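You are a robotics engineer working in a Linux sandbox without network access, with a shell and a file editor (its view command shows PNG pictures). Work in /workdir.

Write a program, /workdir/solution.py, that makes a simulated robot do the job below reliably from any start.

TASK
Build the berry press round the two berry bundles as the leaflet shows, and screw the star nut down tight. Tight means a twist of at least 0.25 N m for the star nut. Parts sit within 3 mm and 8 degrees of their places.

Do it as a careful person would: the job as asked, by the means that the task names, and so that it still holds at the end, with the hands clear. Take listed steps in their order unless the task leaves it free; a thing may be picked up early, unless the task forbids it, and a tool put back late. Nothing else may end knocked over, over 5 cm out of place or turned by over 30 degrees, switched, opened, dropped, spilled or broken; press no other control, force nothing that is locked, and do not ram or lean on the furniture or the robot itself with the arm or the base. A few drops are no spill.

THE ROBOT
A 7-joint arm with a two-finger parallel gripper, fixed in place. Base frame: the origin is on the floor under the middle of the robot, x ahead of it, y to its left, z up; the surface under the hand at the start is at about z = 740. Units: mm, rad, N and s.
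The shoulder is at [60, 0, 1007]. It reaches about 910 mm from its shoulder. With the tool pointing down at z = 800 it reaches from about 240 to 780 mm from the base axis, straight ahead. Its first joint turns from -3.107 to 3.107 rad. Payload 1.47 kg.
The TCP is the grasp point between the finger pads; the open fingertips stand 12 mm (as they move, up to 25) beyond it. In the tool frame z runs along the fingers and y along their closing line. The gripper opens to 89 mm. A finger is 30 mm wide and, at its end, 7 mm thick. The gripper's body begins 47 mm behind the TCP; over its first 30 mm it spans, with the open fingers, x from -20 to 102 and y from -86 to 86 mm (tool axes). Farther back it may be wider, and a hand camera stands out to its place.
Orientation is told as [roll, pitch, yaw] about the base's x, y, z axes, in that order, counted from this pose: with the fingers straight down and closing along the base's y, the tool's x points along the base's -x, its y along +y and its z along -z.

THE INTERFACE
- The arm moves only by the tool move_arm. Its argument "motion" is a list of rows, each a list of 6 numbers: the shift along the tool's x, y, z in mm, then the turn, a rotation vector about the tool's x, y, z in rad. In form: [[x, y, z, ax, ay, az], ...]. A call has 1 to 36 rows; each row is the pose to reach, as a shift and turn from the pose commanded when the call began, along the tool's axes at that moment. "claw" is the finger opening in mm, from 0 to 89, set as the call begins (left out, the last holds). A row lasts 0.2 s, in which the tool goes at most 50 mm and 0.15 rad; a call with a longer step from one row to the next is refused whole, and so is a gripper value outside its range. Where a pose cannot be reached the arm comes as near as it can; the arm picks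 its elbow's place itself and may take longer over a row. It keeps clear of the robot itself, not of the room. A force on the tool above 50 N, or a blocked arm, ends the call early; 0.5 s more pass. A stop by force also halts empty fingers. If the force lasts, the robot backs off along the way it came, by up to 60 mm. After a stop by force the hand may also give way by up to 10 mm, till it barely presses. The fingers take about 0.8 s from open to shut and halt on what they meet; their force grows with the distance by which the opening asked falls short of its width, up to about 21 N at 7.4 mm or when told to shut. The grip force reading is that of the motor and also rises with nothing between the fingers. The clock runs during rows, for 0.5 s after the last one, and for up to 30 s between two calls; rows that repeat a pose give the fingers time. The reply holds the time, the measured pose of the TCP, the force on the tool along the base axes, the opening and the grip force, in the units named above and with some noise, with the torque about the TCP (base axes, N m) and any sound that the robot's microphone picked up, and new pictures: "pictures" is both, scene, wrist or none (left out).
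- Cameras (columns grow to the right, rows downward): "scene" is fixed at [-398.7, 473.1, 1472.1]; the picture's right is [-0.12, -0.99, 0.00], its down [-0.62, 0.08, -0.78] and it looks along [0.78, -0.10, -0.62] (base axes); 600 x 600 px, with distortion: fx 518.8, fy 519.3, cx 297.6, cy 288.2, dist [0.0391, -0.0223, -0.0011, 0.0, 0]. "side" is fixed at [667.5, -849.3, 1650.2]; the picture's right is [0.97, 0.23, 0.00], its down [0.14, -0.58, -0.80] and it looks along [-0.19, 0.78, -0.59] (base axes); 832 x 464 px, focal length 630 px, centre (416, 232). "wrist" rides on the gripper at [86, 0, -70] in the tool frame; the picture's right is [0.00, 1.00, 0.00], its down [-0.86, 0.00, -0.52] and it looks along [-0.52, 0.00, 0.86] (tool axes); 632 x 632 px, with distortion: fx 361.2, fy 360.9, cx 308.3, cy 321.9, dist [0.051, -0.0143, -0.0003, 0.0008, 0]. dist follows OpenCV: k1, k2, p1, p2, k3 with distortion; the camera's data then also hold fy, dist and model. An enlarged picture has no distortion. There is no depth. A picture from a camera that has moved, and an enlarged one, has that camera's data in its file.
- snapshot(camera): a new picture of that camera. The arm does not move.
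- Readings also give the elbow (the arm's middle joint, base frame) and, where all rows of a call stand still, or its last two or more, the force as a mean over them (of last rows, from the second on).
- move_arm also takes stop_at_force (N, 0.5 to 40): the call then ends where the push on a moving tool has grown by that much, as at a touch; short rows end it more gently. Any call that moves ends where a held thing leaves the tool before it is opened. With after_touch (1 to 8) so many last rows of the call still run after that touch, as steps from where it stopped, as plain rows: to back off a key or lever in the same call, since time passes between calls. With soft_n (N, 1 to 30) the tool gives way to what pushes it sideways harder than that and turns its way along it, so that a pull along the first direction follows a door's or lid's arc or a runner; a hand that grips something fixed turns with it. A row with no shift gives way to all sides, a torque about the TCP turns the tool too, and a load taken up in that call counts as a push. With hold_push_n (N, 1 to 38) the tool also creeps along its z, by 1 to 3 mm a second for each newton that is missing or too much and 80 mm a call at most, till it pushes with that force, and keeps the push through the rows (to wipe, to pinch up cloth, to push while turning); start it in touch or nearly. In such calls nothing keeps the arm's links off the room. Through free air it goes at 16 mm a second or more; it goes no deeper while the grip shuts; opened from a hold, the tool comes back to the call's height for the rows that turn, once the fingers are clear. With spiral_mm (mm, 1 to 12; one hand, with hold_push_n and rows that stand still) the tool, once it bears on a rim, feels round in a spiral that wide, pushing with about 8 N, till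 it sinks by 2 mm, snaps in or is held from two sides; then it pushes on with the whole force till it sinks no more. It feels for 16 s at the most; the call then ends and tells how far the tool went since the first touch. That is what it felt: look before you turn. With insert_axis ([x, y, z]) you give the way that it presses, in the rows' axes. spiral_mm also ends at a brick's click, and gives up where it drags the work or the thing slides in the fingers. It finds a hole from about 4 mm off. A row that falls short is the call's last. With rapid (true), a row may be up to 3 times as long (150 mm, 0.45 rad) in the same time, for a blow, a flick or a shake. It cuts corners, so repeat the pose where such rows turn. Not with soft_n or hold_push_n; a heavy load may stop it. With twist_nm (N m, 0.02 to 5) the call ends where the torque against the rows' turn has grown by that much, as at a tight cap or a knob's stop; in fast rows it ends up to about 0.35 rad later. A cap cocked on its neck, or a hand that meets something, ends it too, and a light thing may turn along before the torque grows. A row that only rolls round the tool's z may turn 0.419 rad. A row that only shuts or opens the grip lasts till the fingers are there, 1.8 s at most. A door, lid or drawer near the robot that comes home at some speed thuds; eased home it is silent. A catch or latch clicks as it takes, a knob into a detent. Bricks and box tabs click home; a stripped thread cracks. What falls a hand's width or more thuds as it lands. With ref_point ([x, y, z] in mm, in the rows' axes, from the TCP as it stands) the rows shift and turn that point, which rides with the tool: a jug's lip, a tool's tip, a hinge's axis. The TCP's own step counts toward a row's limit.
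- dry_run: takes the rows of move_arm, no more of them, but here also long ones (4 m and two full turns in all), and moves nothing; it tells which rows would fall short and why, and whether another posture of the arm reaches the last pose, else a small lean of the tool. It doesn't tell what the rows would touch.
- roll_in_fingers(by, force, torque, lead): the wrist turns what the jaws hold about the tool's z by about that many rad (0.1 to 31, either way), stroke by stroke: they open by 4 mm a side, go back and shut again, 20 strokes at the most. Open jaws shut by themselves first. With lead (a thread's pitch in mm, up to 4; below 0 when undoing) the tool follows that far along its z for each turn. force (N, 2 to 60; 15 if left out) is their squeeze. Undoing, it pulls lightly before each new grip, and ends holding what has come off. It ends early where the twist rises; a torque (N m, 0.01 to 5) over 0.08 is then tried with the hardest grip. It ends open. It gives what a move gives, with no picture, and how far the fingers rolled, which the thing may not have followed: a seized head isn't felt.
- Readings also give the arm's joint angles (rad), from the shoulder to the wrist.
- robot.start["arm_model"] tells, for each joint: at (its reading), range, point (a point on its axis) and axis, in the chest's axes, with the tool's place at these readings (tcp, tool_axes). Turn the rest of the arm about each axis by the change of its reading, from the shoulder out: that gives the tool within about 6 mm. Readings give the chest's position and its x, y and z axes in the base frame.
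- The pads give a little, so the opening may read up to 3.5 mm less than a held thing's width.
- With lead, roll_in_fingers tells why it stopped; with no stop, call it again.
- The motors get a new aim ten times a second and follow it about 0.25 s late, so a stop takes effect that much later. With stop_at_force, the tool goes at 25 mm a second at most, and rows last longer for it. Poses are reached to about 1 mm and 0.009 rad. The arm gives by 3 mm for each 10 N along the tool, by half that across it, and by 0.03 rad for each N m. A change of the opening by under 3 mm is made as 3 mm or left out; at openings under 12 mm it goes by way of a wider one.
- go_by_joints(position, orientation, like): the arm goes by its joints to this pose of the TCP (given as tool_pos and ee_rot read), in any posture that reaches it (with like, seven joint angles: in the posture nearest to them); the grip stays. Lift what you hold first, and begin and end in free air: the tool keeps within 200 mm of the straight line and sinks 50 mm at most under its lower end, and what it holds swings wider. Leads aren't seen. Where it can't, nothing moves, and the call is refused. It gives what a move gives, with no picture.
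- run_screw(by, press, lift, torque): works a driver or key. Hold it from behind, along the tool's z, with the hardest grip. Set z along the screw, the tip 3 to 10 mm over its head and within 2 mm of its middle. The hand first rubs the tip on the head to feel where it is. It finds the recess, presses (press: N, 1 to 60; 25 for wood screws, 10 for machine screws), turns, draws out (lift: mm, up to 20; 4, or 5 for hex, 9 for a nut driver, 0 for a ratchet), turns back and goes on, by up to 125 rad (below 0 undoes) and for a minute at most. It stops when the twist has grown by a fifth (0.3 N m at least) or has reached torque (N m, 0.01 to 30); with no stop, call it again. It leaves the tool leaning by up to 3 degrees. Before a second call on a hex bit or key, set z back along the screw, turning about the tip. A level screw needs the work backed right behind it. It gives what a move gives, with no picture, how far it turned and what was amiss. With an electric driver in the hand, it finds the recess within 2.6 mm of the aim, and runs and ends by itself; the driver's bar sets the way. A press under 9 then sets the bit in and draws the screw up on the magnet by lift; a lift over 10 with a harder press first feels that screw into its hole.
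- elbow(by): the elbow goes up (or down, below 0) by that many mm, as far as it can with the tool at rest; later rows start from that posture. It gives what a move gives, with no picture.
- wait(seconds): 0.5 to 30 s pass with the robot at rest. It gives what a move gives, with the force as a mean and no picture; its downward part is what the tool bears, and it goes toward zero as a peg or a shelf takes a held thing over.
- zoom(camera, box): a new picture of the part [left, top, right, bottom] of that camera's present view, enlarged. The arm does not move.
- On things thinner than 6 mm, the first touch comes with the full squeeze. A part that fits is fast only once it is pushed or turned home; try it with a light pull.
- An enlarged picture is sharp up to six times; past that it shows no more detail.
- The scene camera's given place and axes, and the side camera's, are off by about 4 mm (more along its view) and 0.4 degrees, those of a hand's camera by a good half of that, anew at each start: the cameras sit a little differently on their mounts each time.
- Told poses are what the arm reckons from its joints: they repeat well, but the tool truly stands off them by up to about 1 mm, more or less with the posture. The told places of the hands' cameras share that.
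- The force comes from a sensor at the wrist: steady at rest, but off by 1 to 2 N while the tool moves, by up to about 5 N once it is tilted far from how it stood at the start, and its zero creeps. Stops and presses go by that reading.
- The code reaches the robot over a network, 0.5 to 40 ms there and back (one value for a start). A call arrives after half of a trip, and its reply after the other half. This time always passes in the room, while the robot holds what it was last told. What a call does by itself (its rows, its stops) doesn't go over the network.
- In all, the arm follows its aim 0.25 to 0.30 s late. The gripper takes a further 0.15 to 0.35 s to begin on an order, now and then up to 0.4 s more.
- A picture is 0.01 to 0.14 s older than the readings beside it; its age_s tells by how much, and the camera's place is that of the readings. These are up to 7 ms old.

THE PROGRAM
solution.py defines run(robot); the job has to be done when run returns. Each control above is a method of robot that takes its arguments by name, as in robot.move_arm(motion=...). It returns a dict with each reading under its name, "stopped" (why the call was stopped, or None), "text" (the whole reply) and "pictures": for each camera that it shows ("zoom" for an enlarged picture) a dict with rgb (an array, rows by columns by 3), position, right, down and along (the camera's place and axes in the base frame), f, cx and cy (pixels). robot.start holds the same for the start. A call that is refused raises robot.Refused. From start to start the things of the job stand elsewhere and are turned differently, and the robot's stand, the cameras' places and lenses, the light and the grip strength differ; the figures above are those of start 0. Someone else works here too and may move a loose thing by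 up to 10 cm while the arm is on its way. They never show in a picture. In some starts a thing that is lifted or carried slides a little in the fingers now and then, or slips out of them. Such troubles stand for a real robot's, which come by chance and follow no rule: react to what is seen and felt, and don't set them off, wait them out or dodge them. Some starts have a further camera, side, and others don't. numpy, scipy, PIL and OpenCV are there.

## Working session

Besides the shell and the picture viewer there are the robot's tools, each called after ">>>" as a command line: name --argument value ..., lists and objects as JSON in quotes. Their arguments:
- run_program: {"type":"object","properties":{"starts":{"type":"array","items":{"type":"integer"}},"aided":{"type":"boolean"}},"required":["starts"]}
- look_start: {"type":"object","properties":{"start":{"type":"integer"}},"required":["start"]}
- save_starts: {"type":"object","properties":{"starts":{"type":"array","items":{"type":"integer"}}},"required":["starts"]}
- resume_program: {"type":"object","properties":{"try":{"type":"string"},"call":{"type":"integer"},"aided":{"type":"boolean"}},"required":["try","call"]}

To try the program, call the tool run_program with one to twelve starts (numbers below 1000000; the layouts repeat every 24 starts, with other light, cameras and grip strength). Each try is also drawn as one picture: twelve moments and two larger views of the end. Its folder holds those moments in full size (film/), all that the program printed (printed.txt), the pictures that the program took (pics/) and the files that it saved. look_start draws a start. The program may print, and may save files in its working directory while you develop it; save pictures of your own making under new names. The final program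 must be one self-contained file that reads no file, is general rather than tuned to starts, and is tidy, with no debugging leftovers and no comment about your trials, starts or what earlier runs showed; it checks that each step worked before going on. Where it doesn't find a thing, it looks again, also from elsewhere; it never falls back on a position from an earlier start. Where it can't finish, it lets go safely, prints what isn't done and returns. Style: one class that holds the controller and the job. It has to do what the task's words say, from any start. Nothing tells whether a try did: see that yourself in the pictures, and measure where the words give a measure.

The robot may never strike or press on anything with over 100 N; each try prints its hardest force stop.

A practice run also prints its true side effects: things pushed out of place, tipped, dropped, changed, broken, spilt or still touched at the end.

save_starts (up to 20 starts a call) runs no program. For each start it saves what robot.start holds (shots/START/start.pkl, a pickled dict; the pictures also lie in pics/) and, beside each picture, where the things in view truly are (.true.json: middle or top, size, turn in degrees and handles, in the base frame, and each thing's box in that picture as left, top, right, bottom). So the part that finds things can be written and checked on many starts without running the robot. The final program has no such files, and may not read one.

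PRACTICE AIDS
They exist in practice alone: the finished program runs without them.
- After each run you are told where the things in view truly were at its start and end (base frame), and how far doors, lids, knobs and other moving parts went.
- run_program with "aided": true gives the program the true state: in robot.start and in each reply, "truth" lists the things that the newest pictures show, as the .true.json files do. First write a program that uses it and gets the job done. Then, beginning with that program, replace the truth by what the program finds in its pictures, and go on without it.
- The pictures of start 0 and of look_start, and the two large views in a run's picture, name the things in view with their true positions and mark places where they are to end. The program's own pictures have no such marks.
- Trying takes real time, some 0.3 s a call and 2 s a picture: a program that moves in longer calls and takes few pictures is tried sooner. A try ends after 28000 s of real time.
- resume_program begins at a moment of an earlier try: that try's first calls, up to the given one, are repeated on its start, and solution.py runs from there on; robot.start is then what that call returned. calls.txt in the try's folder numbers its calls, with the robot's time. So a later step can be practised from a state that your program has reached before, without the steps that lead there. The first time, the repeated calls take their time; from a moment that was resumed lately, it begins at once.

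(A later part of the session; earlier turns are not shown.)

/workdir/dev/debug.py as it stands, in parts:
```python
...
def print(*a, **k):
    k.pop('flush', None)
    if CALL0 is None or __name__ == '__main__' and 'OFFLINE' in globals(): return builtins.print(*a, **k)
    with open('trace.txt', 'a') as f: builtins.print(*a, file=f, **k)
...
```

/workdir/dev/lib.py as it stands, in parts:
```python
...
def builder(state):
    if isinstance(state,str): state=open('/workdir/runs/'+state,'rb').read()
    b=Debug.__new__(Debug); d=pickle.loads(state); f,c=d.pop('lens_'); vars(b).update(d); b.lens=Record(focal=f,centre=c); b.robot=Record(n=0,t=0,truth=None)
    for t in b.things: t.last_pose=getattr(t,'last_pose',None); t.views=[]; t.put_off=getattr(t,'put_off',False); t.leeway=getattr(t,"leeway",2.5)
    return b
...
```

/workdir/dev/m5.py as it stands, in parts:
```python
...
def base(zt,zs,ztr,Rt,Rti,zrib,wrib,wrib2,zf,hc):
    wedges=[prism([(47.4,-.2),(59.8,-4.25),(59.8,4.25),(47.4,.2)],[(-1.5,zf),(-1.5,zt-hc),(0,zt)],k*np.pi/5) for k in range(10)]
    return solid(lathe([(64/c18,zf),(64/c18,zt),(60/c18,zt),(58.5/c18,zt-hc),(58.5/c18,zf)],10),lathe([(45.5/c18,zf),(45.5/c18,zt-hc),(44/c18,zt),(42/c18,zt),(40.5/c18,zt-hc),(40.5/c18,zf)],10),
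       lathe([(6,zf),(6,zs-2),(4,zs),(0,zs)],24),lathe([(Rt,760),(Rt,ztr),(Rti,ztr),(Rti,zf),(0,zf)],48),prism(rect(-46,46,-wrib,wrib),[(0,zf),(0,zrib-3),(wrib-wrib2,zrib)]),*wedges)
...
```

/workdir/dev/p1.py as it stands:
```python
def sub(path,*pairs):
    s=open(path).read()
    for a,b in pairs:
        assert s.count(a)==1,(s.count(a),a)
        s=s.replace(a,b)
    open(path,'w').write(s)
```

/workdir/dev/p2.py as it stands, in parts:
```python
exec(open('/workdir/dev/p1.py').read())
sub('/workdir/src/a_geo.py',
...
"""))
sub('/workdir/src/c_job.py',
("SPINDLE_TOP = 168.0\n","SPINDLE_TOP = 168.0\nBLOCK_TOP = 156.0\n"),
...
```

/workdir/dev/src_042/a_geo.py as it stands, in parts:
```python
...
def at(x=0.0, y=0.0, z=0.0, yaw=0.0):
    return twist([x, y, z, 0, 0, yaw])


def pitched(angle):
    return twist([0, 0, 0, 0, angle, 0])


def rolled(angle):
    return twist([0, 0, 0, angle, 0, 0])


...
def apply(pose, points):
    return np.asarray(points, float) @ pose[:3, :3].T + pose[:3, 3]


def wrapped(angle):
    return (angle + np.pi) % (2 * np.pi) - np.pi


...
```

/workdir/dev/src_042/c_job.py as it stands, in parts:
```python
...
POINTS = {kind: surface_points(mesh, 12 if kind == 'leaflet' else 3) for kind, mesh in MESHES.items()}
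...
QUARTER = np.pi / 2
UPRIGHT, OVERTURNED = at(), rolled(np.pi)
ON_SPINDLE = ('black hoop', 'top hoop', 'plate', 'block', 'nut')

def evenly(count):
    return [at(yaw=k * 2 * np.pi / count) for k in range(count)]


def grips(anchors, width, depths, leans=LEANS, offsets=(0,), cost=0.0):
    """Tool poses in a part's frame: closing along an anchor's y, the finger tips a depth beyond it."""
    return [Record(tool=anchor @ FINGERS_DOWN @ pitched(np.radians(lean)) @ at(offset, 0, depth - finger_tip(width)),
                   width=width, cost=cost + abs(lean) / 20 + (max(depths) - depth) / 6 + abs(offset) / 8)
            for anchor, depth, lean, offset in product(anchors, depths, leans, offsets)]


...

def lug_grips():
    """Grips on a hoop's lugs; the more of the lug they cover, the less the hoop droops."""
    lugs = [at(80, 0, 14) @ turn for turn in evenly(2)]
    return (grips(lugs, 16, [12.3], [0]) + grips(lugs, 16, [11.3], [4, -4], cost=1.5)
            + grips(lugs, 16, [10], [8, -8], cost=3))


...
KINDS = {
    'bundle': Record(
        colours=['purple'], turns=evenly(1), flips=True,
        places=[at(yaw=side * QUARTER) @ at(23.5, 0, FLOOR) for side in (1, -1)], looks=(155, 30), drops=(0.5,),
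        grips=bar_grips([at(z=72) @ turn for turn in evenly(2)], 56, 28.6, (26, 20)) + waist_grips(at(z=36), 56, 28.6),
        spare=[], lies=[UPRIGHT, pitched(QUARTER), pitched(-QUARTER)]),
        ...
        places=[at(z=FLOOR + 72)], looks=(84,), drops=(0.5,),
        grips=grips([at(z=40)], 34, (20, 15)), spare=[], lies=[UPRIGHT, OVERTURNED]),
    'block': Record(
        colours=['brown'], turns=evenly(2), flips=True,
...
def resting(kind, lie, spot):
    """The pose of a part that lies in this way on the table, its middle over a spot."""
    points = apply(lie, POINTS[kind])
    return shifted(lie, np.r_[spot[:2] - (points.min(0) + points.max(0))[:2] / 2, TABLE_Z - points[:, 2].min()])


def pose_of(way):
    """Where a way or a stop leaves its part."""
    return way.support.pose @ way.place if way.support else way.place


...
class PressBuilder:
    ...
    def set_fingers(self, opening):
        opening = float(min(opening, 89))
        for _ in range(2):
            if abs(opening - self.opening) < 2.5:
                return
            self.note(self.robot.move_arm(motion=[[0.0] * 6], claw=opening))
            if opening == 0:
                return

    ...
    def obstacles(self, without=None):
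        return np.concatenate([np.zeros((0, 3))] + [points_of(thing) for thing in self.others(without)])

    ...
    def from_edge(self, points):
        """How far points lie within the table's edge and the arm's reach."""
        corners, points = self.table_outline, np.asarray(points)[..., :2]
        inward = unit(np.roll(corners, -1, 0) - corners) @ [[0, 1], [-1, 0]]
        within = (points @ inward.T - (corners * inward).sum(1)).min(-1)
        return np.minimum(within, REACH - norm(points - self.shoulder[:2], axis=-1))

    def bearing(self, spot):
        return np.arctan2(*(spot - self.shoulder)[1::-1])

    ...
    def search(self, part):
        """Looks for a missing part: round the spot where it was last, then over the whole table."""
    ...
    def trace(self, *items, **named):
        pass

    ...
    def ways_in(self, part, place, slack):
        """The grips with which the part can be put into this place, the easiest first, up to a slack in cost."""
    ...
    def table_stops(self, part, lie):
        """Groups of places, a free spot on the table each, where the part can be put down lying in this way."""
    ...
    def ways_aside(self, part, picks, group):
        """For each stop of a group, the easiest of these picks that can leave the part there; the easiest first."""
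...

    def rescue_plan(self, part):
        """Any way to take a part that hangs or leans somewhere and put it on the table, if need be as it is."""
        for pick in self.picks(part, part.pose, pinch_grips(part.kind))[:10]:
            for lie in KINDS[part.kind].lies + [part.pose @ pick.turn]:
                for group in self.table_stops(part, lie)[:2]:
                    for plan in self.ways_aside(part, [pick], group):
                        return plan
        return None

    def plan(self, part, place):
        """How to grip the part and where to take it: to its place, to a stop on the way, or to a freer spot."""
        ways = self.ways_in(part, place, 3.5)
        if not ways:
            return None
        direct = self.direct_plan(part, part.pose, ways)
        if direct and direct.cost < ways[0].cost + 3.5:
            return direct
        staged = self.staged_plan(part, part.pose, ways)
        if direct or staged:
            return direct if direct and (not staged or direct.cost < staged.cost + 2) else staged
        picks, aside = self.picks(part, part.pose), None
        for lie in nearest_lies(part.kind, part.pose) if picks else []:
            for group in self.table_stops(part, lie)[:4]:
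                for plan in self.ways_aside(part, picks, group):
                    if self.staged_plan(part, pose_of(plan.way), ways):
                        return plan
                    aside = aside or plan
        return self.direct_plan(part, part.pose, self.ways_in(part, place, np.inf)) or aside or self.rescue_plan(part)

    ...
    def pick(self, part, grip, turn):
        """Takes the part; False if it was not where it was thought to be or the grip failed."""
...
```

View /tmp/f2.png

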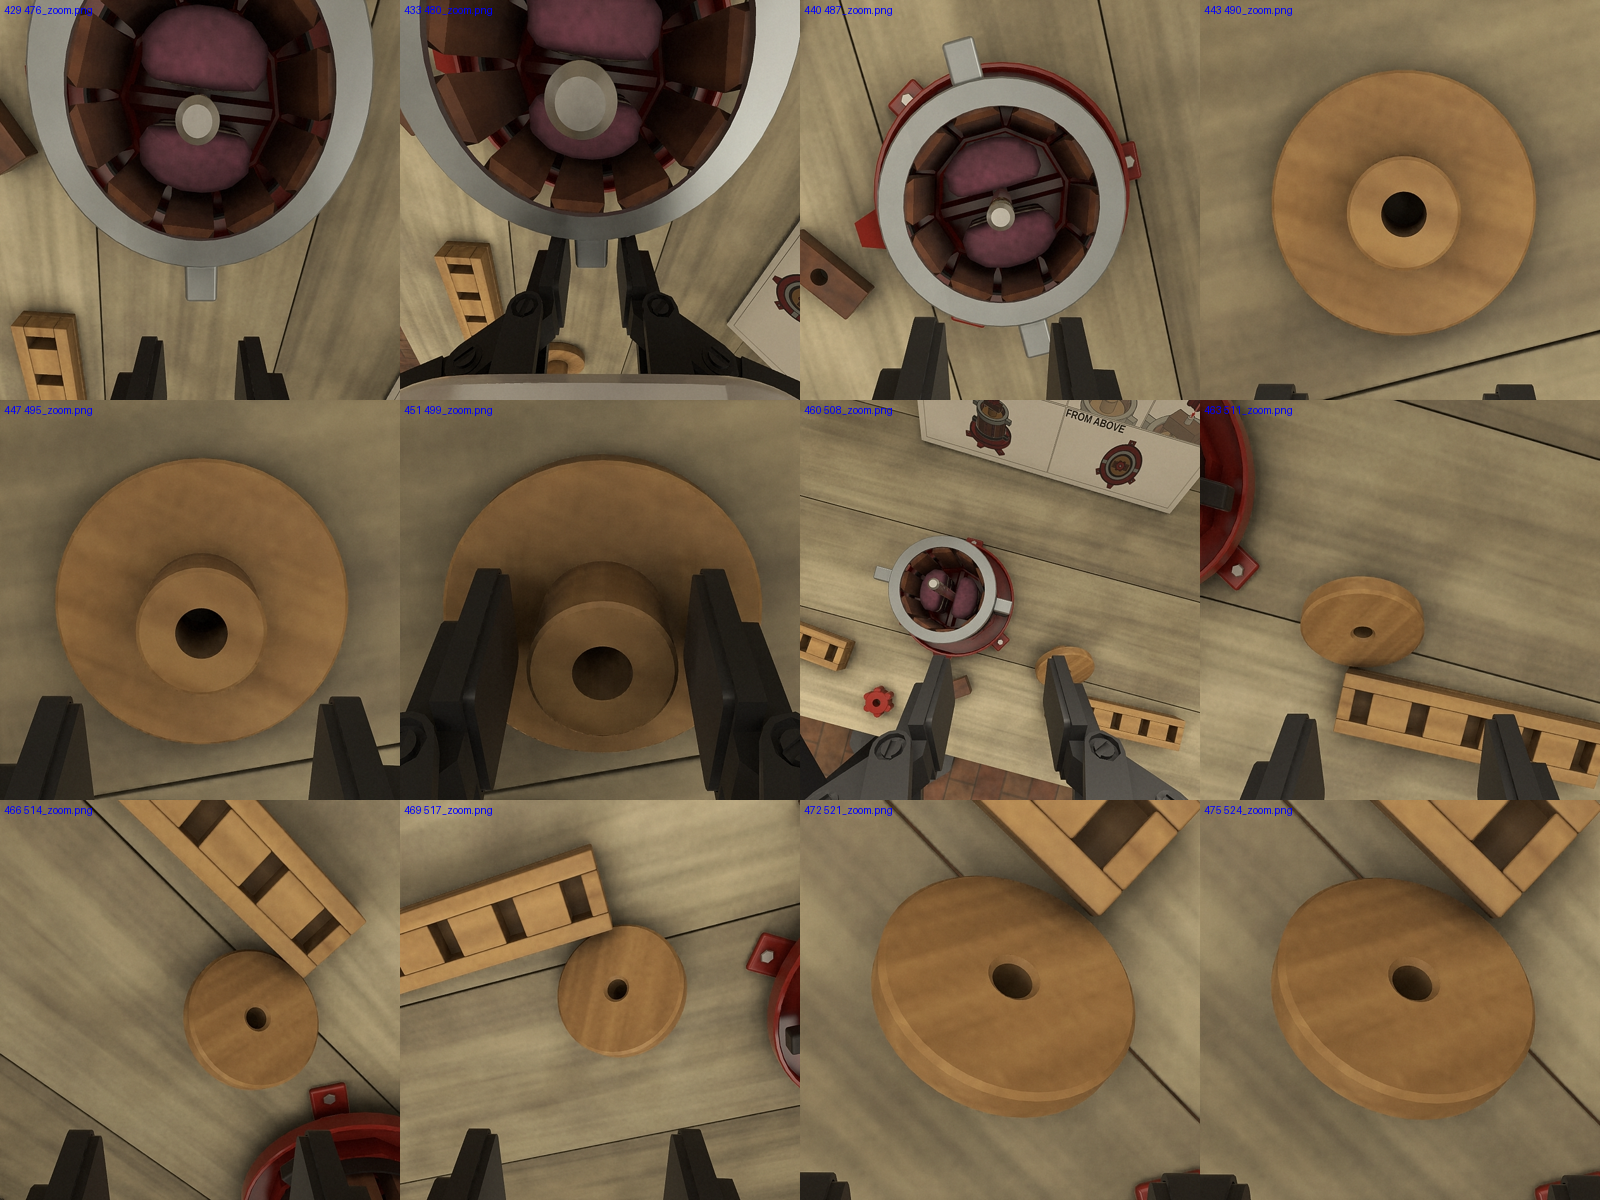

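```bash
cd /workdir; grep -n "'plate'" src/a_geo.py src/b_vis.py; sed -n '/^MESHES/,/^}/p' src/a_geo.py; sed -n 178,183p src/c_job.py; cat dev/m_plate.py dev/m_drop2.py; ls runs/041_start265/s*.pkl | tr '\n' ' '; grep "^== " runs/041_start265/trace.txt | tail -5; cat dev/smoke.py | head -40; ls dev/*.py | tr '\n' ' '
```

```text
src/a_geo.py:187:    'plate': solid(lathe([(6.7, 0), (43.5, 0), (43.5, 13.2), (42.7, 14), (17, 14), (17, 39.2), (16.2, 40), (6.7, 40),
MESHES = {
    'base': base_mesh(),
    'leaflet': solid(apply(rolled(np.pi / 2), prism([(0, 0), (145, 0), (145, 263)], [(0, -209), (0, 209)]))),
    'rack': solid(box(-105, 105, -24, 24, 0, 26)),
    'bundle': bundle_mesh(),
    'stave': solid(prism(rectangle(-6, 6, -12, 12), [(2.5, 0), (0, 4), (0, 96), (2.5, 100)])),
    'black hoop': hoop_mesh([(60.5, 0), (63.5, 0), (63.5, 14), (60.5, 14), (60.5, 0)]),
    'top hoop': hoop_mesh([(60.5, 0), (63.5, 0), (63.5, 16), (62.5, 17), (50, 17), (50, 14), (60.5, 14), (60.5, 0)]),
    'plate': solid(lathe([(6.7, 0), (43.5, 0), (43.5, 13.2), (42.7, 14), (17, 14), (17, 39.2), (16.2, 40), (6.7, 40),
                          (6.7, 0)])),
    'block': solid(rounded_box(70, 28, 22), lathe([(6.52, 22), (6.52, 22.02), (6.5, 22.02)], 20)),
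    'nut': nut_mesh(),
}
def pinch_grips(kind):
    sides = [pitched(k * np.pi / 12) @ half for k in range(24) for half in evenly(2)]
    return [grip for width, anchors in PINCHES[kind]
            for grip in grips([anchor @ side for anchor in anchors for side in sides], width, (8, 2), [0], cost=8)]


def main(b):
    part = [t for t in b.things if t.kind == 'plate'][0]
    print('opening', b.opening)
    b.held = part; b.grip_width = 34; b.in_hand = inv(b.tool) @ b.base.pose @ at(z=126)
    b.let_go(); b.lose(part)
    b.build()
SEED = 3
def main(b):
    r = b.robot; raw = r.r
    rng = np.random.default_rng(int(np.abs(b.tool[:3, 3]).sum() * 10) + SEED)
    todo = set()
    if rng.random() < .5: todo.add(("bundle", int(rng.integers(2))))
    for kind, p in (('black hoop', .3), ('top hoop', .35), ('plate', .35), ('block', .4), ('nut', .8)):
        if rng.random() < p: todo.add((kind, 0))
    skew = [at(*rng.normal(0, 1.0, 2), yaw=rng.choice([-1, 1]) * rng.uniform(.13, .3))] if ('top hoop', 0) not in todo and rng.random() < .7 else []
    line_up = b.line_up
    def skewed(way):
        goal = line_up(way)
        if skew and b.held.kind == 'top hoop' and way.support and b.held_height() < 150: print('SKEW', short(untwist(skew[0]))); return goal @ skew.pop()
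        return goal
    b.line_up = skewed
    fault = [1] if rng.random() < .2 else []
    find_parts = b.find_parts
    def faulty(views):
        if fault: fault.pop(); print('SURVEY FAULT'); raise RuntimeError('test')
        find_parts(views)
    b.find_parts = faulty
    print('DROPS', sorted(todo))
    st = Record(n=None)
    class Dropper:
        Refused = raw.Refused; start = raw.start
        def __getattr__(s, name):
            def call(**kw):
                moving = name == 'go_by_joints' or name == 'move_arm' and np.abs(kw['motion']).max() > 8
                if st.n is None or not b.held or not moving: return getattr(raw, name)(**kw)
                if st.n > 1: st.n -= 1; return getattr(raw, name)(**kw)
                if name == 'go_by_joints': raw.wait(seconds=0.5); raise raw.Refused('test')
                st.n = None
                rows = [np.array(x) for x in kw['motion']]; k = int(rng.integers(len(rows) // 3, len(rows)))
                more = {a: v for a, v in kw.items() if a != 'motion'}
                if k: raw.move_arm(motion=[x.tolist() for x in rows[:k]], **more); r.n += 1
                zero = twist(rows[k - 1]) if k else np.eye(4)
                rep = raw.move_arm(motion=[untwist(inv(zero) @ twist(x)).tolist() for x in rows[k:k + 4]], claw=min(89, b.opening + 7), **more)
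                b.note(rep); print(f'  #{r.n} DROP', b.held.kind, short(b.tool @ b.in_hand), 'from base', short(inv(b.base.pose) @ b.tool @ b.in_hand))
                rep = dict(raw.move_arm(motion=[[0.0] * 6], claw=0)); r.n += 1; rep['stopped'] = 'test drop'
                return rep
            return call
    r.r = Dropper()
    lift = b.lift
    def armed():
        key = (b.held.kind, b.count_placed(b.held.kind))
        st.n = None
        if key in todo: todo.discard(key); st.n = int(rng.choice([2, 2, 3] if key[0] in ('nut', 'block', 'plate') else [2, 3, 3, 4, 5]))
        return lift()
    b.lift = armed
    let_go = b.let_go
    def disarmed(): st.n = None; let_go()
    b.let_go = disarmed
    if not STATE: b.survey()
    try: b.build()
    except RuntimeError as e: b.give_up(e); raise
runs/041_start265/s0021.pkl runs/041_start265/s0046.pkl runs/041_start265/s0072.pkl runs/041_start265/s0098.pkl runs/041_start265/s0128.pkl runs/041_start265/s0153.pkl runs/041_start265/s0178.pkl runs/041_start265/s0203.pkl runs/041_start265/s0231.pkl runs/041_start265/s0258.pkl runs/041_start265/s0282.pkl runs/041_start265/s0306.pkl runs/041_start265/s0332.pkl runs/041_start265/s0361.pkl runs/041_start265/s0389.pkl runs/041_start265/s0411.pkl runs/041_start265/s0433.pkl runs/041_start265/s0482.pkl runs/041_start265/s0504.pkl runs/041_start265/s_end.pkl == #389 plate cpu 136
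== #411 block cpu 148
== #433 nut cpu 152
== #482 nut cpu 158
== #504 nut cpu 160
import pickle,sys,os,importlib.util,numpy as np
os.makedirs('/tmp/sm',exist_ok=True); os.chdir('/tmp/sm')
spec=importlib.util.spec_from_file_location('solution','/workdir/solution.py'); m=importlib.util.module_from_spec(spec); sys.modules['solution']=m; spec.loader.exec_module(m)
class Stop(BaseException): pass
class R:
    class Refused(Exception): pass
    start=pickle.load(open('/workdir/shots/0/start.pkl','rb'))
    def __getattr__(s,n):
        def c(**k): print('first call',n,str(k)[:200]); raise Stop
        return c
try: m.run(R())
except Stop: print('ok')
dev/base.py dev/build.py dev/c1.py dev/debug.py dev/e1.py dev/episodes.py dev/ev.py dev/final_027.py dev/final_029.py dev/final_039.py dev/final_042.py dev/geo.py dev/k1.py dev/k10.py dev/k11.py dev/k12.py dev/k13.py dev/k14.py dev/k15.py dev/k16.py dev/k17.py dev/k18.py dev/k19.py dev/k2.py dev/k20.py dev/k21.py dev/k22.py dev/k23.py dev/k3.py dev/k30.py dev/k31.py dev/k32.py dev/k33.py dev/k34.py dev/k35.py dev/k36.py dev/k37.py dev/k38.py dev/k4.py dev/k40.py dev/k41.py dev/k42.py dev/k43.py dev/k44.py dev/k45.py dev/k46.py dev/k47.py dev/k48.py dev/k49.py dev/k5.py dev/k50.py dev/k51.py dev/k6.py dev/k7.py dev/k8.py dev/k9.py dev/kin.py dev/last.py dev/lib.py dev/m1.py dev/m2.py dev/m3.py dev/m4.py dev/m5.py dev/m6.py dev/m7.py dev/m_3st.py dev/m_all.py dev/m_drop.py dev/m_drop2.py dev/m_lose.py dev/m_near.py dev/m_nut.py dev/m_plate.py dev/m_r233.py dev/m_slide.py dev/m_survey.py dev/m_x1.py dev/mont.py dev/p1.py dev/p2.py dev/p3.py dev/p4.py dev/showlog.py dev/smoke.py dev/tile.py dev/unused.py dev/vis.py 
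```

```bash
cd /workdir; cat dev/k50.py; echo ------; cat dev/k51.py; echo -----; cat dev/k48.py; echo ----; cat dev/lib.py | head -40; sed -n '/^def at/,/^def solid/p' src/a_geo.py
```

```text
exec(open('/workdir/dev/lib.py').read())
import re
for f in sorted(sum((glob.glob(f'/workdir/runs/{p}*/trace.txt') for p in sys.argv[1:]),[])):
    run=f.split('/')[-2]; txt=open(f).read()
    h=re.findall(r'#(\d+) t\d+ held plate',txt); s=re.findall(r'#(\d+) t\d+ seated plate',txt)
    if not h or not s: continue
    try: b,vh=load(run,int(h[-1])); _,vs=load(run,int(s[-1]))
    except Exception: continue
    def c(v,name): return np.array([t['centre'] for t in v.truth if t['name']==name])
    a,z=c(vh,'rimmed top hoop'),c(vs,'rimmed top hoop')
    if not len(a) or not len(z): continue
    tilt=lambda v:sorted([t['tilt'] for t in v.truth if t['name']=='oak stave'])[-4:]
    plan=re.findall(r'plan plate plan=(.*)',txt)[-1]; low=re.findall(r'lowered plate (.*)',txt)[-1]
    tool=b.base.pose@at(z=94.5)@at(yaw=yaw_of(inv(b.base.pose)@b.tool@b.in_hand))@inv(b.in_hand)
    hoop=[t for t in b.things if t.kind=='top hoop'][0]
    gaps=[round(b.clearance(tool@at(z=-k),hand_boxes(w),points_of(hoop)),1) for k,w in ((0,34),(0,44),(12,44))]
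    print(run,(z-a)[0,:2],tilt(vh),tilt(vs),plan,'toolz',tool[:3,2].round(2),gaps,low[low.index('force'):])
------
exec(open('/workdir/dev/lib.py').read())
import re
for f in sorted(sum((glob.glob(f'/workdir/runs/{p}*/trace.txt') for p in sys.argv[1:]),[])):
    run=f.split('/')[-2]; txt=open(f).read()
    if 'SKEW' in txt: continue
    ns=[re.findall(rf'#(\d+) t\d+ {k}',txt) for k in ('held black hoop','held top hoop','seated top hoop')]
    if not all(ns): continue
    try: ds=[pickle.load(open(f'/workdir/runs/{run}/v{int(n[-1]):04d}.pkl','rb')) for n in ns]
    except Exception: continue
    b=builder(ds[1]['state']); centre=b.base.pose[:2,3]; tool=ds[1]['tool']; g=np.arctan2(*(tool[:2,3]-centre)[::-1])
    out=[]
    for d in ds:
        st=[t for t in d['truth'] if t['name']=='oak stave']
        mid=np.mean([t['centre'][:2] for t in st],0)
        o=[]
        for t in st:
            tl=min(t['tilt'],180-t['tilt']); e=np.array(t['centre'][:2])-mid
            if 2<=tl<20: o.append(f"{tl}@{np.degrees(wrapped(np.arctan2(e[1],e[0])-g)):.0f}r{norm(e)-52:+.0f}")
        out.append(' '.join(o) or '-')
    print(run,' | '.join(out),' grip vs base',round(np.degrees(wrapped(g-yaw_of(b.base.pose)))),re.findall(r'lowered top hoop (.*)',txt)[-1])
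-----
exec(open('/workdir/dev/lib.py').read())
import re
rows=[]
for f in sorted(sum((glob.glob(f'/workdir/runs/{p}*/trace.txt') for p in sys.argv[1:]),[])):
    run=f.split('/')[-2]; txt=open(f).read()
    if 'SKEW' in txt: continue
    m=re.findall(r'#(\d+) t\d+ seated block',txt); h=re.findall(r'#(\d+) t\d+ held top hoop',txt); s=re.findall(r'#(\d+) t\d+ seated top hoop',txt)
    if not m or not s: continue
    try:
        d=pickle.load(open(f'/workdir/runs/{run}/v{int(m[-1]):04d}.pkl','rb')); dh=pickle.load(open(f'/workdir/runs/{run}/v{int(h[-1]):04d}.pkl','rb')); ds=pickle.load(open(f'/workdir/runs/{run}/v{int(s[-1]):04d}.pkl','rb'))
    except Exception as e: continue
    def c(d,name): return [np.array(t['centre'][:2]) for t in d['truth'] if t['name']==name]
    if not c(d,'rimmed top hoop') or not c(d,'pressing block'): continue
    blk=c(d,'pressing block')[0]
    g=35.3553; u=np.array([[1,1],[-1,1]])/2**.5
    centre=u.T@(np.round(u@blk/10)*10)
    if norm(centre-blk)>1.2: centre=np.round(blk/10)*10
    tool=dh['tool']; out=unit((tool[:3,3][:2]-centre)); tan=np.array([-out[1],out[0]]); F=np.array([out,tan])
    e=c(d,'rimmed top hoop')[0]-centre
    eh=c(dh,'rimmed top hoop')[0]-centre; es=c(ds,'rimmed top hoop')[0]-centre
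    bh=c(d,'black hoop')[0]-centre if c(d,'black hoop') else np.zeros(2)
    print(run,centre.round(1),'blk',round(norm(blk-centre),1),'top end',round(norm(e),1),(F@e).round(1),'after release',(F@es).round(1),'held',(F@eh).round(1),'black',round(norm(bh),1),'out',out.round(1))
----
import sys,pickle,json,glob,time
exec(''.join(open(f'/workdir/src/{n}.py').read() for n in ('a_geo','b_vis','c_job')))
CALL0=0;STATE='';OFFLINE=1
exec(open('/workdir/dev/debug.py').read())
def load(run,n):
    """-> (builder in that state, view)"""
    d=pickle.load(open(f'/workdir/runs/{run}/v{n:04d}.pkl','rb')); b=builder(d['state']); b.tool=d['tool']; b.opening=d['opening']; rgb=d['rgb']
    v=Record(rgb=rgb,camera=d['camera'],focal=d['focal'],centre=d['centre'],tone=cv2.GaussianBlur(np.log(rgb.astype(np.float32)+20),(0,0),0.8),tint=tint_of(rgb)-b.table_tint,open=np.ones(rgb.shape[:2],np.float32),truth=d['truth'],n=n)
    v.hand=moved(solid(*[box(*x) for x in hand_boxes(b.opening)[:15]]),b.tool).faces; b.look=lambda *a,**k:v; b.robot=Record(n=n,t=0,truth=d['truth'])
    return b,v
def builder(state):
    if isinstance(state,str): state=open('/workdir/runs/'+state,'rb').read()
    b=Debug.__new__(Debug); d=pickle.loads(state); f,c=d.pop('lens_'); vars(b).update(d); b.lens=Record(focal=f,centre=c); b.robot=Record(n=0,t=0,truth=None)
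    for t in b.things: t.last_pose=getattr(t,'last_pose',None); t.views=[]; t.put_off=getattr(t,'put_off',False); t.leeway=getattr(t,"leeway",2.5)
    return b
def overlay(v,meshes,k=1,blockers=np.zeros((0,4,3)),gap=1.0):
    im=cv2.resize(np.ascontiguousarray(v.rgb[:,:,::-1]),None,fx=k,fy=k,interpolation=cv2.INTER_CUBIC)
    for m in meshes:
        P,_=visible_edges(m,v.camera[:3,3],blockers,gap)
        for u,w in (project(v,P)+.5)*k-.5:
            if 0<=u<im.shape[1]-1 and 0<=w<im.shape[0]-1: im[int(round(w)):int(round(w))+2,int(round(u)):int(round(u))+2]=(0,255,0)
    return im
def sheet(ims,cols,size=None,out='/workdir/dev/t.png'):
    if size: ims=[cv2.resize(i,(size,size),interpolation=cv2.INTER_AREA) for i in ims]
    ims=list(ims)
    while len(ims)%cols: ims.append(ims[0]*0)
    cv2.imwrite(out,np.vstack([np.hstack(ims[k:k+cols]) for k in range(0,len(ims),cols)]))
def truth(s):
    out={}
    for f in glob.glob(f'/workdir/shots/{s%24}/pics/*.true.json'):
        for t in json.load(open(f))['things']:
            if t['name'] in NAMES: out[(t['name'],*t['centre'])]=(NAMES[t['name']],at(t['centre'][0],t['centre'][1],t['foot_top_z'][0],np.radians(t['yaw'])))
    return list(out.values())

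def at(x=0.0, y=0.0, z=0.0, yaw=0.0):
    return twist([x, y, z, 0, 0, yaw])


def pitched(angle):
    return twist([0, 0, 0, 0, angle, 0])


def rolled(angle):
    return twist([0, 0, 0, angle, 0, 0])


def shifted(pose, by):
    return at(*by) @ pose


def apply(pose, points):
    return np.asarray(points, float) @ pose[:3, :3].T + pose[:3, 3]


def wrapped(angle):
    return (angle + np.pi) % (2 * np.pi) - np.pi


def unit(vectors):
    return vectors / (norm(vectors, axis=-1, keepdims=True) + 1e-12)


# ---------------------------------------------------------------- shapes

def lathe(profile, sides=40, centre=(0, 0)):
    """Rings of a body of revolution; the profile (radius, height) runs up its outside."""
    angles = np.arange(sides) * 2 * np.pi / sides
    return np.array([np.c_[centre[0] + r * np.cos(angles), centre[1] + r * np.sin(angles), np.full(sides, z)]
                     for r, z in profile])


def prism(outline, profile, yaw=0.0):
    """Rings of a closed prism over a counter-clockwise outline; the profile holds (inset, height)."""
    outline = np.array(outline, float)
    inward = unit(np.roll(outline, -1, 0) - outline) @ [[0, 1], [-1, 0]]
    mitre = inward + np.roll(inward, 1, 0)
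    mitre /= (mitre * inward).sum(1)[:, None]
    rings = [np.c_[outline + inset * mitre, np.full(len(outline), z)] for inset, z in profile]
    caps = [np.tile(ring.mean(0), (len(outline), 1)) for ring in (rings[0], rings[-1])]
    return apply(at(yaw=yaw), [caps[0], *rings, caps[1]])


def rectangle(x0, x1, y0, y1):
    return [(x0, y0), (x1, y0), (x1, y1), (x0, y1)]


def mirrored(half):
    """A counter-clockwise outline from its half at positive y."""
    return half + [(x, -y) for x, y in half[::-1]]


def box(x0, x1, y0, y1, z0, z1, yaw=0.0):
    return prism(rectangle(x0, x1, y0, y1), [(0, z0), (0, z1)], yaw)


def rounded_box(length, width, height, x=0.0):
    """A box that stands on the origin, or at x, with its edges rounded by 2 mm."""
    arc = [(2 * np.cos(a) - 2, 2 * np.sin(a) - 2) for a in np.linspace(0, np.pi / 2, 5)]
    outline = mirrored([(x + length / 2 + c, width / 2 + s) for c, s in arc]
                       + [(x - length / 2 - s, width / 2 + c) for c, s in arc])
    half = [(-0.97 * s, -c) for c, s in arc]
    return prism(outline, half + [(inset, height - z) for inset, z in half[::-1]])


def solid(*bodies, smooth=False):
```

```bash
cd /workdir; cat > /tmp/e.py <<'E'
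exec(open('/workdir/dev/p1.py').read())
sub('/workdir/src/c_job.py',
('''def lug_grips():
''','''def tumbled_plate_grips():
    """Grips that pinch the plate's rim at +y, and grips from all round its x that span its whole disc."""
    rims = [at(0, 43.5, 7) @ rolled(-QUARTER) @ half for half in evenly(2)]
    discs = [at(0, 0, 7, QUARTER) @ pitched(k * np.pi / 12) @ half for k in range(24) for half in evenly(2)]
    return grips(rims, 14, (20, 13), [0], cost=2) + grips(discs, 87, [8], [0], cost=6)


def lug_grips():
'''),
('''ON_SPINDLE = (''','''TOPPLING, ON_SIDE = [rolled(0.6), rolled(0.85), rolled(1.1)], rolled(0.75 * np.pi)
ON_SPINDLE = ('''),
('''        grips=grips([at(z=40)], 34, (20, 15)), spare=[], lies=[UPRIGHT, OVERTURNED]),
''','''        grips=grips([at(z=40)], 34, (20, 15)), spare=tumbled_plate_grips(), lies=[UPRIGHT, OVERTURNED, ON_SIDE]),
'''),
('''    def rescue_plan(self, part):
''','''    def righting_plan(self, part, pose, lies):
        """A way to stand a tumbled plate on its rim so that it falls flat, or to lay it ready for that."""
        picks = [pick for grip in KINDS['plate'].spare for pick in self.picks(part, pose, [grip])[:2]]
        picks.sort(key=lambda pick: pick.cost)
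        for lie in lies if picks else []:
            for group in self.table_stops(part, lie)[:3]:
                for plan in self.ways_aside(part, picks, group)[:3]:
                    if lie is not ON_SIDE or self.righting_plan(part, pose_of(plan.way), TOPPLING):
                        return plan
        return None

    def rescue_plan(self, part):
'''),
('''        ways = self.ways_in(part, place, 3.5)
        if not ways:
''','''        if part.kind == 'plate' and part.pose[2, 2] < 0.5:
            return self.righting_plan(part, part.pose, TOPPLING + [ON_SIDE]) or self.rescue_plan(part)
        ways = self.ways_in(part, place, 3.5)
        if not ways:
'''),
('''        opening = float(min(opening, 89))
        for _ in range(2):
''','''        for _ in range(2):
'''),
('''claw=opening))
''','''claw=float(min(opening, 89))))
'''))
E
python /tmp/e.py; grep -n "set_fingers(" src/c_job.py; grep "^== .* plate" runs/041_*/trace.txt
cat > dev/k60.py <<'E'
exec(open('/workdir/dev/lib.py').read())
import re
rng=np.random.default_rng(int(sys.argv[1]))
for run in sys.argv[2:]:
    n=int(re.search(r'== #(\d+) plate',open(f'/workdir/runs/{run}/trace.txt').read()).group(1))
    b=builder(f'{run}/s{n:04d}.pkl'); b.reading={'joint angles':[0,0.3,0,1.6,0,1.3,0]}
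    part=[t for t in b.things if t.kind=='plate'][0]; start=part.pose[:3,3].copy(); tree=cKDTree(b.obstacles(part))
    k=0
    while k<10:
        f=rng.uniform(0,1); spot=start*f+b.base.pose[:3,3]*(1-f)+np.r_[rng.normal(0,60,2),0]
        lie=ON_SIDE if k<8 else OVERTURNED; yaw=rng.uniform(0,6.28)
        pose=resting('plate',at(yaw=yaw)@lie@at(yaw=rng.uniform(0,6)),spot)
        if tree.query(apply(pose,POINTS['plate']))[0].min()<1 or norm((spot-b.base.pose[:3,3])[:2])<120 or b.from_edge(spot)<40: continue
        k+=1; part.pose=pose; t=time.process_time()
        plan=b.righting_plan(part,pose,TOPPLING+[ON_SIDE])
        hub=np.degrees(wrapped(np.arctan2(pose[1,2],pose[0,2])-b.bearing(spot)))
        print(run[-3:],'side' if lie is ON_SIDE else 'mush',f'r{norm((spot-b.shoulder)[:2]):.0f} hub{hub:.0f} gap{tree.query(apply(pose,POINTS["plate"]))[0].min():.0f}',
              plan and (plan.way.grip.width,'lean',round(np.degrees(np.arccos(-(pose@plan.turn@plan.way.grip.tool)[2,2]))),round(np.degrees(np.arccos(-(plan.way.place@plan.way.grip.tool)[2,2]))),'tilt',round(np.degrees(np.arccos(plan.way.place[2,2]))),round(plan.cost,1)),f'{time.process_time()-t:.0f}s',flush=True)
E
(timeout 550 python dev/k60.py 1 041_start265 041_start269 > /tmp/a.txt 2>&1 &  timeout 550 python dev/k60.py 2 041_start267 041_start279 > /tmp/b.txt 2>&1; wait); cat /tmp/a.txt /tmp/b.txt
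```

```text
336:    def set_fingers(self, opening):
1012:            self.set_fingers(0)
1018:            self.set_fingers(grip.width + PLAY)
1036:        self.set_fingers(grip.width + PLAY)
1047:        self.set_fingers(self.grip_width + PLAY)
1207:        self.set_fingers(max(self.opening, self.grip_width + PLAY))
1322:                self.set_fingers(self.opening + PLAY)
runs/041_start265/trace.txt:== #389 plate cpu 136
runs/041_start267/trace.txt:== #459 plate cpu 208
runs/041_start269/trace.txt:== #617 plate cpu 224
runs/041_start279/trace.txt:== #439 plate cpu 157
/workdir/dev/k60.py:18: RuntimeWarning: invalid value encountered in arccos
  plan and (plan.way.grip.width,'lean',round(np.degrees(np.arccos(-(pose@plan.turn@plan.way.grip.tool)[2,2]))),round(np.degrees(np.arccos(-(plan.way.place@plan.way.grip.tool)[2,2]))),'tilt',round(np.degrees(np.arccos(plan.way.place[2,2]))),round(plan.cost,1)),f'{time.process_time()-t:.0f}s',flush=True)
265 side r717 hub-130 gap83 (14, 'lean', 48, 56, 'tilt', 34, np.float64(2.9)) 2s
265 side r633 hub80 gap5 (87, 'lean', 19, 15, 'tilt', 135, np.float64(6.3)) 5s
265 side r741 hub-177 gap133 (14, 'lean', 47, 56, 'tilt', 34, np.float64(3.1)) 2s
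265 side r648 hub-38 gap77 (14, 'lean', 69, 56, 'tilt', 34, np.float64(3.1)) 3s
265 side r725 hub-118 gap84 (14, 'lean', 45, 56, 'tilt', 34, np.float64(2.9)) 2s
265 side r695 hub-45 gap98 (14, 'lean', 72, 56, 'tilt', 34, np.float64(3.4)) 2s
265 side r767 hub177 gap158 (14, 'lean', 53, 56, 'tilt', 34, np.float64(2.9)) 2s
265 side r795 hub68 gap157 (14, 'lean', 56, 56, 'tilt', 34, np.float64(4.0)) 1s
265 mush r610 hub-12 gap30 (87, 'lean', 45, 72, 'tilt', 63, np.float64(7.1)) 4s
265 mush r670 hub-58 gap83 (87, 'lean', 45, 72, 'tilt', 63, np.float64(7.1)) 4s
269 side r663 hub-174 gap19 (14, 'lean', 50, 56, 'tilt', 34, np.float64(2.7)) 3s
269 side r703 hub-31 gap5 None 3s
269 side r712 hub-105 gap3 (14, 'lean', 45, 56, 'tilt', 34, np.float64(3.2)) 4s
269 side r718 hub32 gap19 (87, 'lean', 18, 72, 'tilt', 63, np.float64(7.1)) 2s
269 side r716 hub-156 gap36 (14, 'lean', 48, 56, 'tilt', 34, np.float64(2.8)) 2s
269 side r631 hub-111 gap23 (14, 'lean', 46, 56, 'tilt', 34, np.float64(3.0)) 3s
269 side r816 hub107 gap25 None 1s
269 side r492 hub-38 gap12 (14, 'lean', 59, 56, 'tilt', 34, np.float64(3.0)) 3s
Traceback (most recent call last):
  File "/workdir/dev/k60.py", line 18, in <module>
    plan and (plan.way.grip.width,'lean',round(np.degrees(np.arccos(-(pose@plan.turn@plan.way.grip.tool)[2,2]))),round(np.degrees(np.arccos(-(plan.way.place@plan.way.grip.tool)[2,2]))),'tilt',round(np.degrees(np.arccos(plan.way.place[2,2]))),round(plan.cost,1)),f'{time.process_time()-t:.0f}s',flush=True)
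                                                                                                                 ~~~~~^^^^^^^^^^^^^^^^^^^^^^^^^^^^^^^^^^^^^^^^^^^^^^^^^^^^^^^^^^^^^^^^^^
ValueError: cannot convert float NaN to integer
267 side r715 hub-9 gap54 (87, 'lean', 11, 72, 'tilt', 63, np.float64(7.0)) 2s
267 side r652 hub134 gap69 (14, 'lean', 54, 56, 'tilt', 34, np.float64(2.8)) 2s
267 side r718 hub38 gap101 (87, 'lean', 25, 71, 'tilt', 49, np.float64(6.9)) 2s
267 side r640 hub165 gap13 (14, 'lean', 58, 56, 'tilt', 34, np.float64(2.8)) 3s
267 side r648 hub-166 gap5 (14, 'lean', 52, 56, 'tilt', 34, np.float64(2.7)) 3s
267 side r869 hub83 gap183 None 1s
267 side r635 hub-167 gap59 (14, 'lean', 48, 56, 'tilt', 34, np.float64(2.9)) 3s
267 side r775 hub125 gap105 (14, 'lean', 45, 56, 'tilt', 34, np.float64(2.9)) 2s
267 mush r764 hub92 gap16 (87, 'lean', 45, 72, 'tilt', 63, np.float64(7.3)) 3s
267 mush r682 hub-123 gap71 (87, 'lean', 45, 72, 'tilt', 63, np.float64(7.1)) 4s
279 side r557 hub-116 gap9 (14, 'lean', 51, 56, 'tilt', 34, np.float64(2.9)) 4s
279 side r649 hub-132 gap60 (14, 'lean', 47, 56, 'tilt', 34, np.float64(3.0)) 3s
279 side r618 hub-70 gap22 (14, 'lean', 51, 56, 'tilt', 34, np.float64(2.8)) 3s
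279 side r698 hub151 gap24 (14, 'lean', 50, 56, 'tilt', 34, np.float64(2.8)) 2s
279 side r694 hub44 gap10 (14, 'lean', 63, 56, 'tilt', 34, np.float64(2.9)) 1s
279 side r749 hub-27 gap121 (87, 'lean', 29, 72, 'tilt', 63, np.float64(8.6)) 1s
279 side r651 hub-101 gap60 (14, 'lean', 45, 56, 'tilt', 34, np.float64(3.0)) 2s
279 side r598 hub-86 gap21 (14, 'lean', 45, 56, 'tilt', 34, np.float64(2.8)) 4s
279 mush r716 hub34 gap100 (87, 'lean', 45, 72, 'tilt', 63, np.float64(7.6)) 3s
279 mush r628 hub-13 gap48 (87, 'lean', 45, 72, 'tilt', 63, np.float64(7.1)) 4s
```

```bash
cd /workdir && ls dev | tail -80 && wc -l src/*.py solution.py && cmp solution.py dev/final_042.py && diff dev/src_042/c_job.py src/c_job.py
```

```text
k3.py
k30.py
k31.py
k32.py
k33.py
k34.py
k35.py
k36.py
k37.py
k38.py
k4.py
k40.py
k41.py
k42.py
k43.py
k44.py
k45.py
k46.py
k47.py
k48.py
k49.py
k5.py
k50.py
k51.py
k6.py
k60.py
k7.py
k8.py
k9.py
kin.py
last.py
lib.py
m1.py
m2.py
m3.py
m4.py
m5.py
m6.py
m7.py
m_3st.py
m_a.png
m_all.py
m_b.png
m_drop.py
m_drop2.py
m_lose.py
m_near.py
m_nut.py
m_plate.py
m_r233.py
m_slide.py
m_survey.py
m_x1.py
mc0.txt
mc1.txt
mc2.txt
mont.py
mount0.pkl
none
p1.py
p2.py
p3.py
p4.py
showlog.py
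smoke.py
src_014
src_016
src_017
src_020
src_022
src_027
src_029
src_039
src_042
t.jpg
t.png
t2.png
tile.py
unused.py
vis.py
   208 src/a_geo.py
   222 src/b_vis.py
  1340 src/c_job.py
  1730 solution.py
  3500 total
21a22
> TOPPLING, ON_SIDE = [rolled(0.6), rolled(0.85), rolled(1.1)], rolled(0.75 * np.pi)
86a88,94
> def tumbled_plate_grips():
>     """Grips that pinch the plate's rim at +y, and grips from all round its x that span its whole disc."""
>     rims = [at(0, 43.5, 7) @ rolled(-QUARTER) @ half for half in evenly(2)]
>     discs = [at(0, 0, 7, QUARTER) @ pitched(k * np.pi / 12) @ half for k in range(24) for half in evenly(2)]
>     return grips(rims, 14, (20, 13), [0], cost=2) + grips(discs, 87, [8], [0], cost=6)
> 
> 
149c157
<         grips=grips([at(z=40)], 34, (20, 15)), spare=[], lies=[UPRIGHT, OVERTURNED]),
---
>         grips=grips([at(z=40)], 34, (20, 15)), spare=tumbled_plate_grips(), lies=[UPRIGHT, OVERTURNED, ON_SIDE]),
329d336
<         opening = float(min(opening, 89))
333c340
<             self.note(self.robot.move_arm(motion=[[0.0] * 6], claw=opening))
---
>             self.note(self.robot.move_arm(motion=[[0.0] * 6], claw=float(min(opening, 89))))
916a924,934
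>     def righting_plan(self, part, pose, lies):
>         """A way to stand a tumbled plate on its rim so that it falls flat, or to lay it ready for that."""
>         picks = [pick for grip in KINDS['plate'].spare for pick in self.picks(part, pose, [grip])[:2]]
>         picks.sort(key=lambda pick: pick.cost)
>         for lie in lies if picks else []:
>             for group in self.table_stops(part, lie)[:3]:
>                 for plan in self.ways_aside(part, picks, group)[:3]:
>                     if lie is not ON_SIDE or self.righting_plan(part, pose_of(plan.way), TOPPLING):
>                         return plan
>         return None
> 
927a946,947
>         if part.kind == 'plate' and part.pose[2, 2] < 0.5:
>             return self.righting_plan(part, part.pose, TOPPLING + [ON_SIDE]) or self.rescue_plan(part)
```

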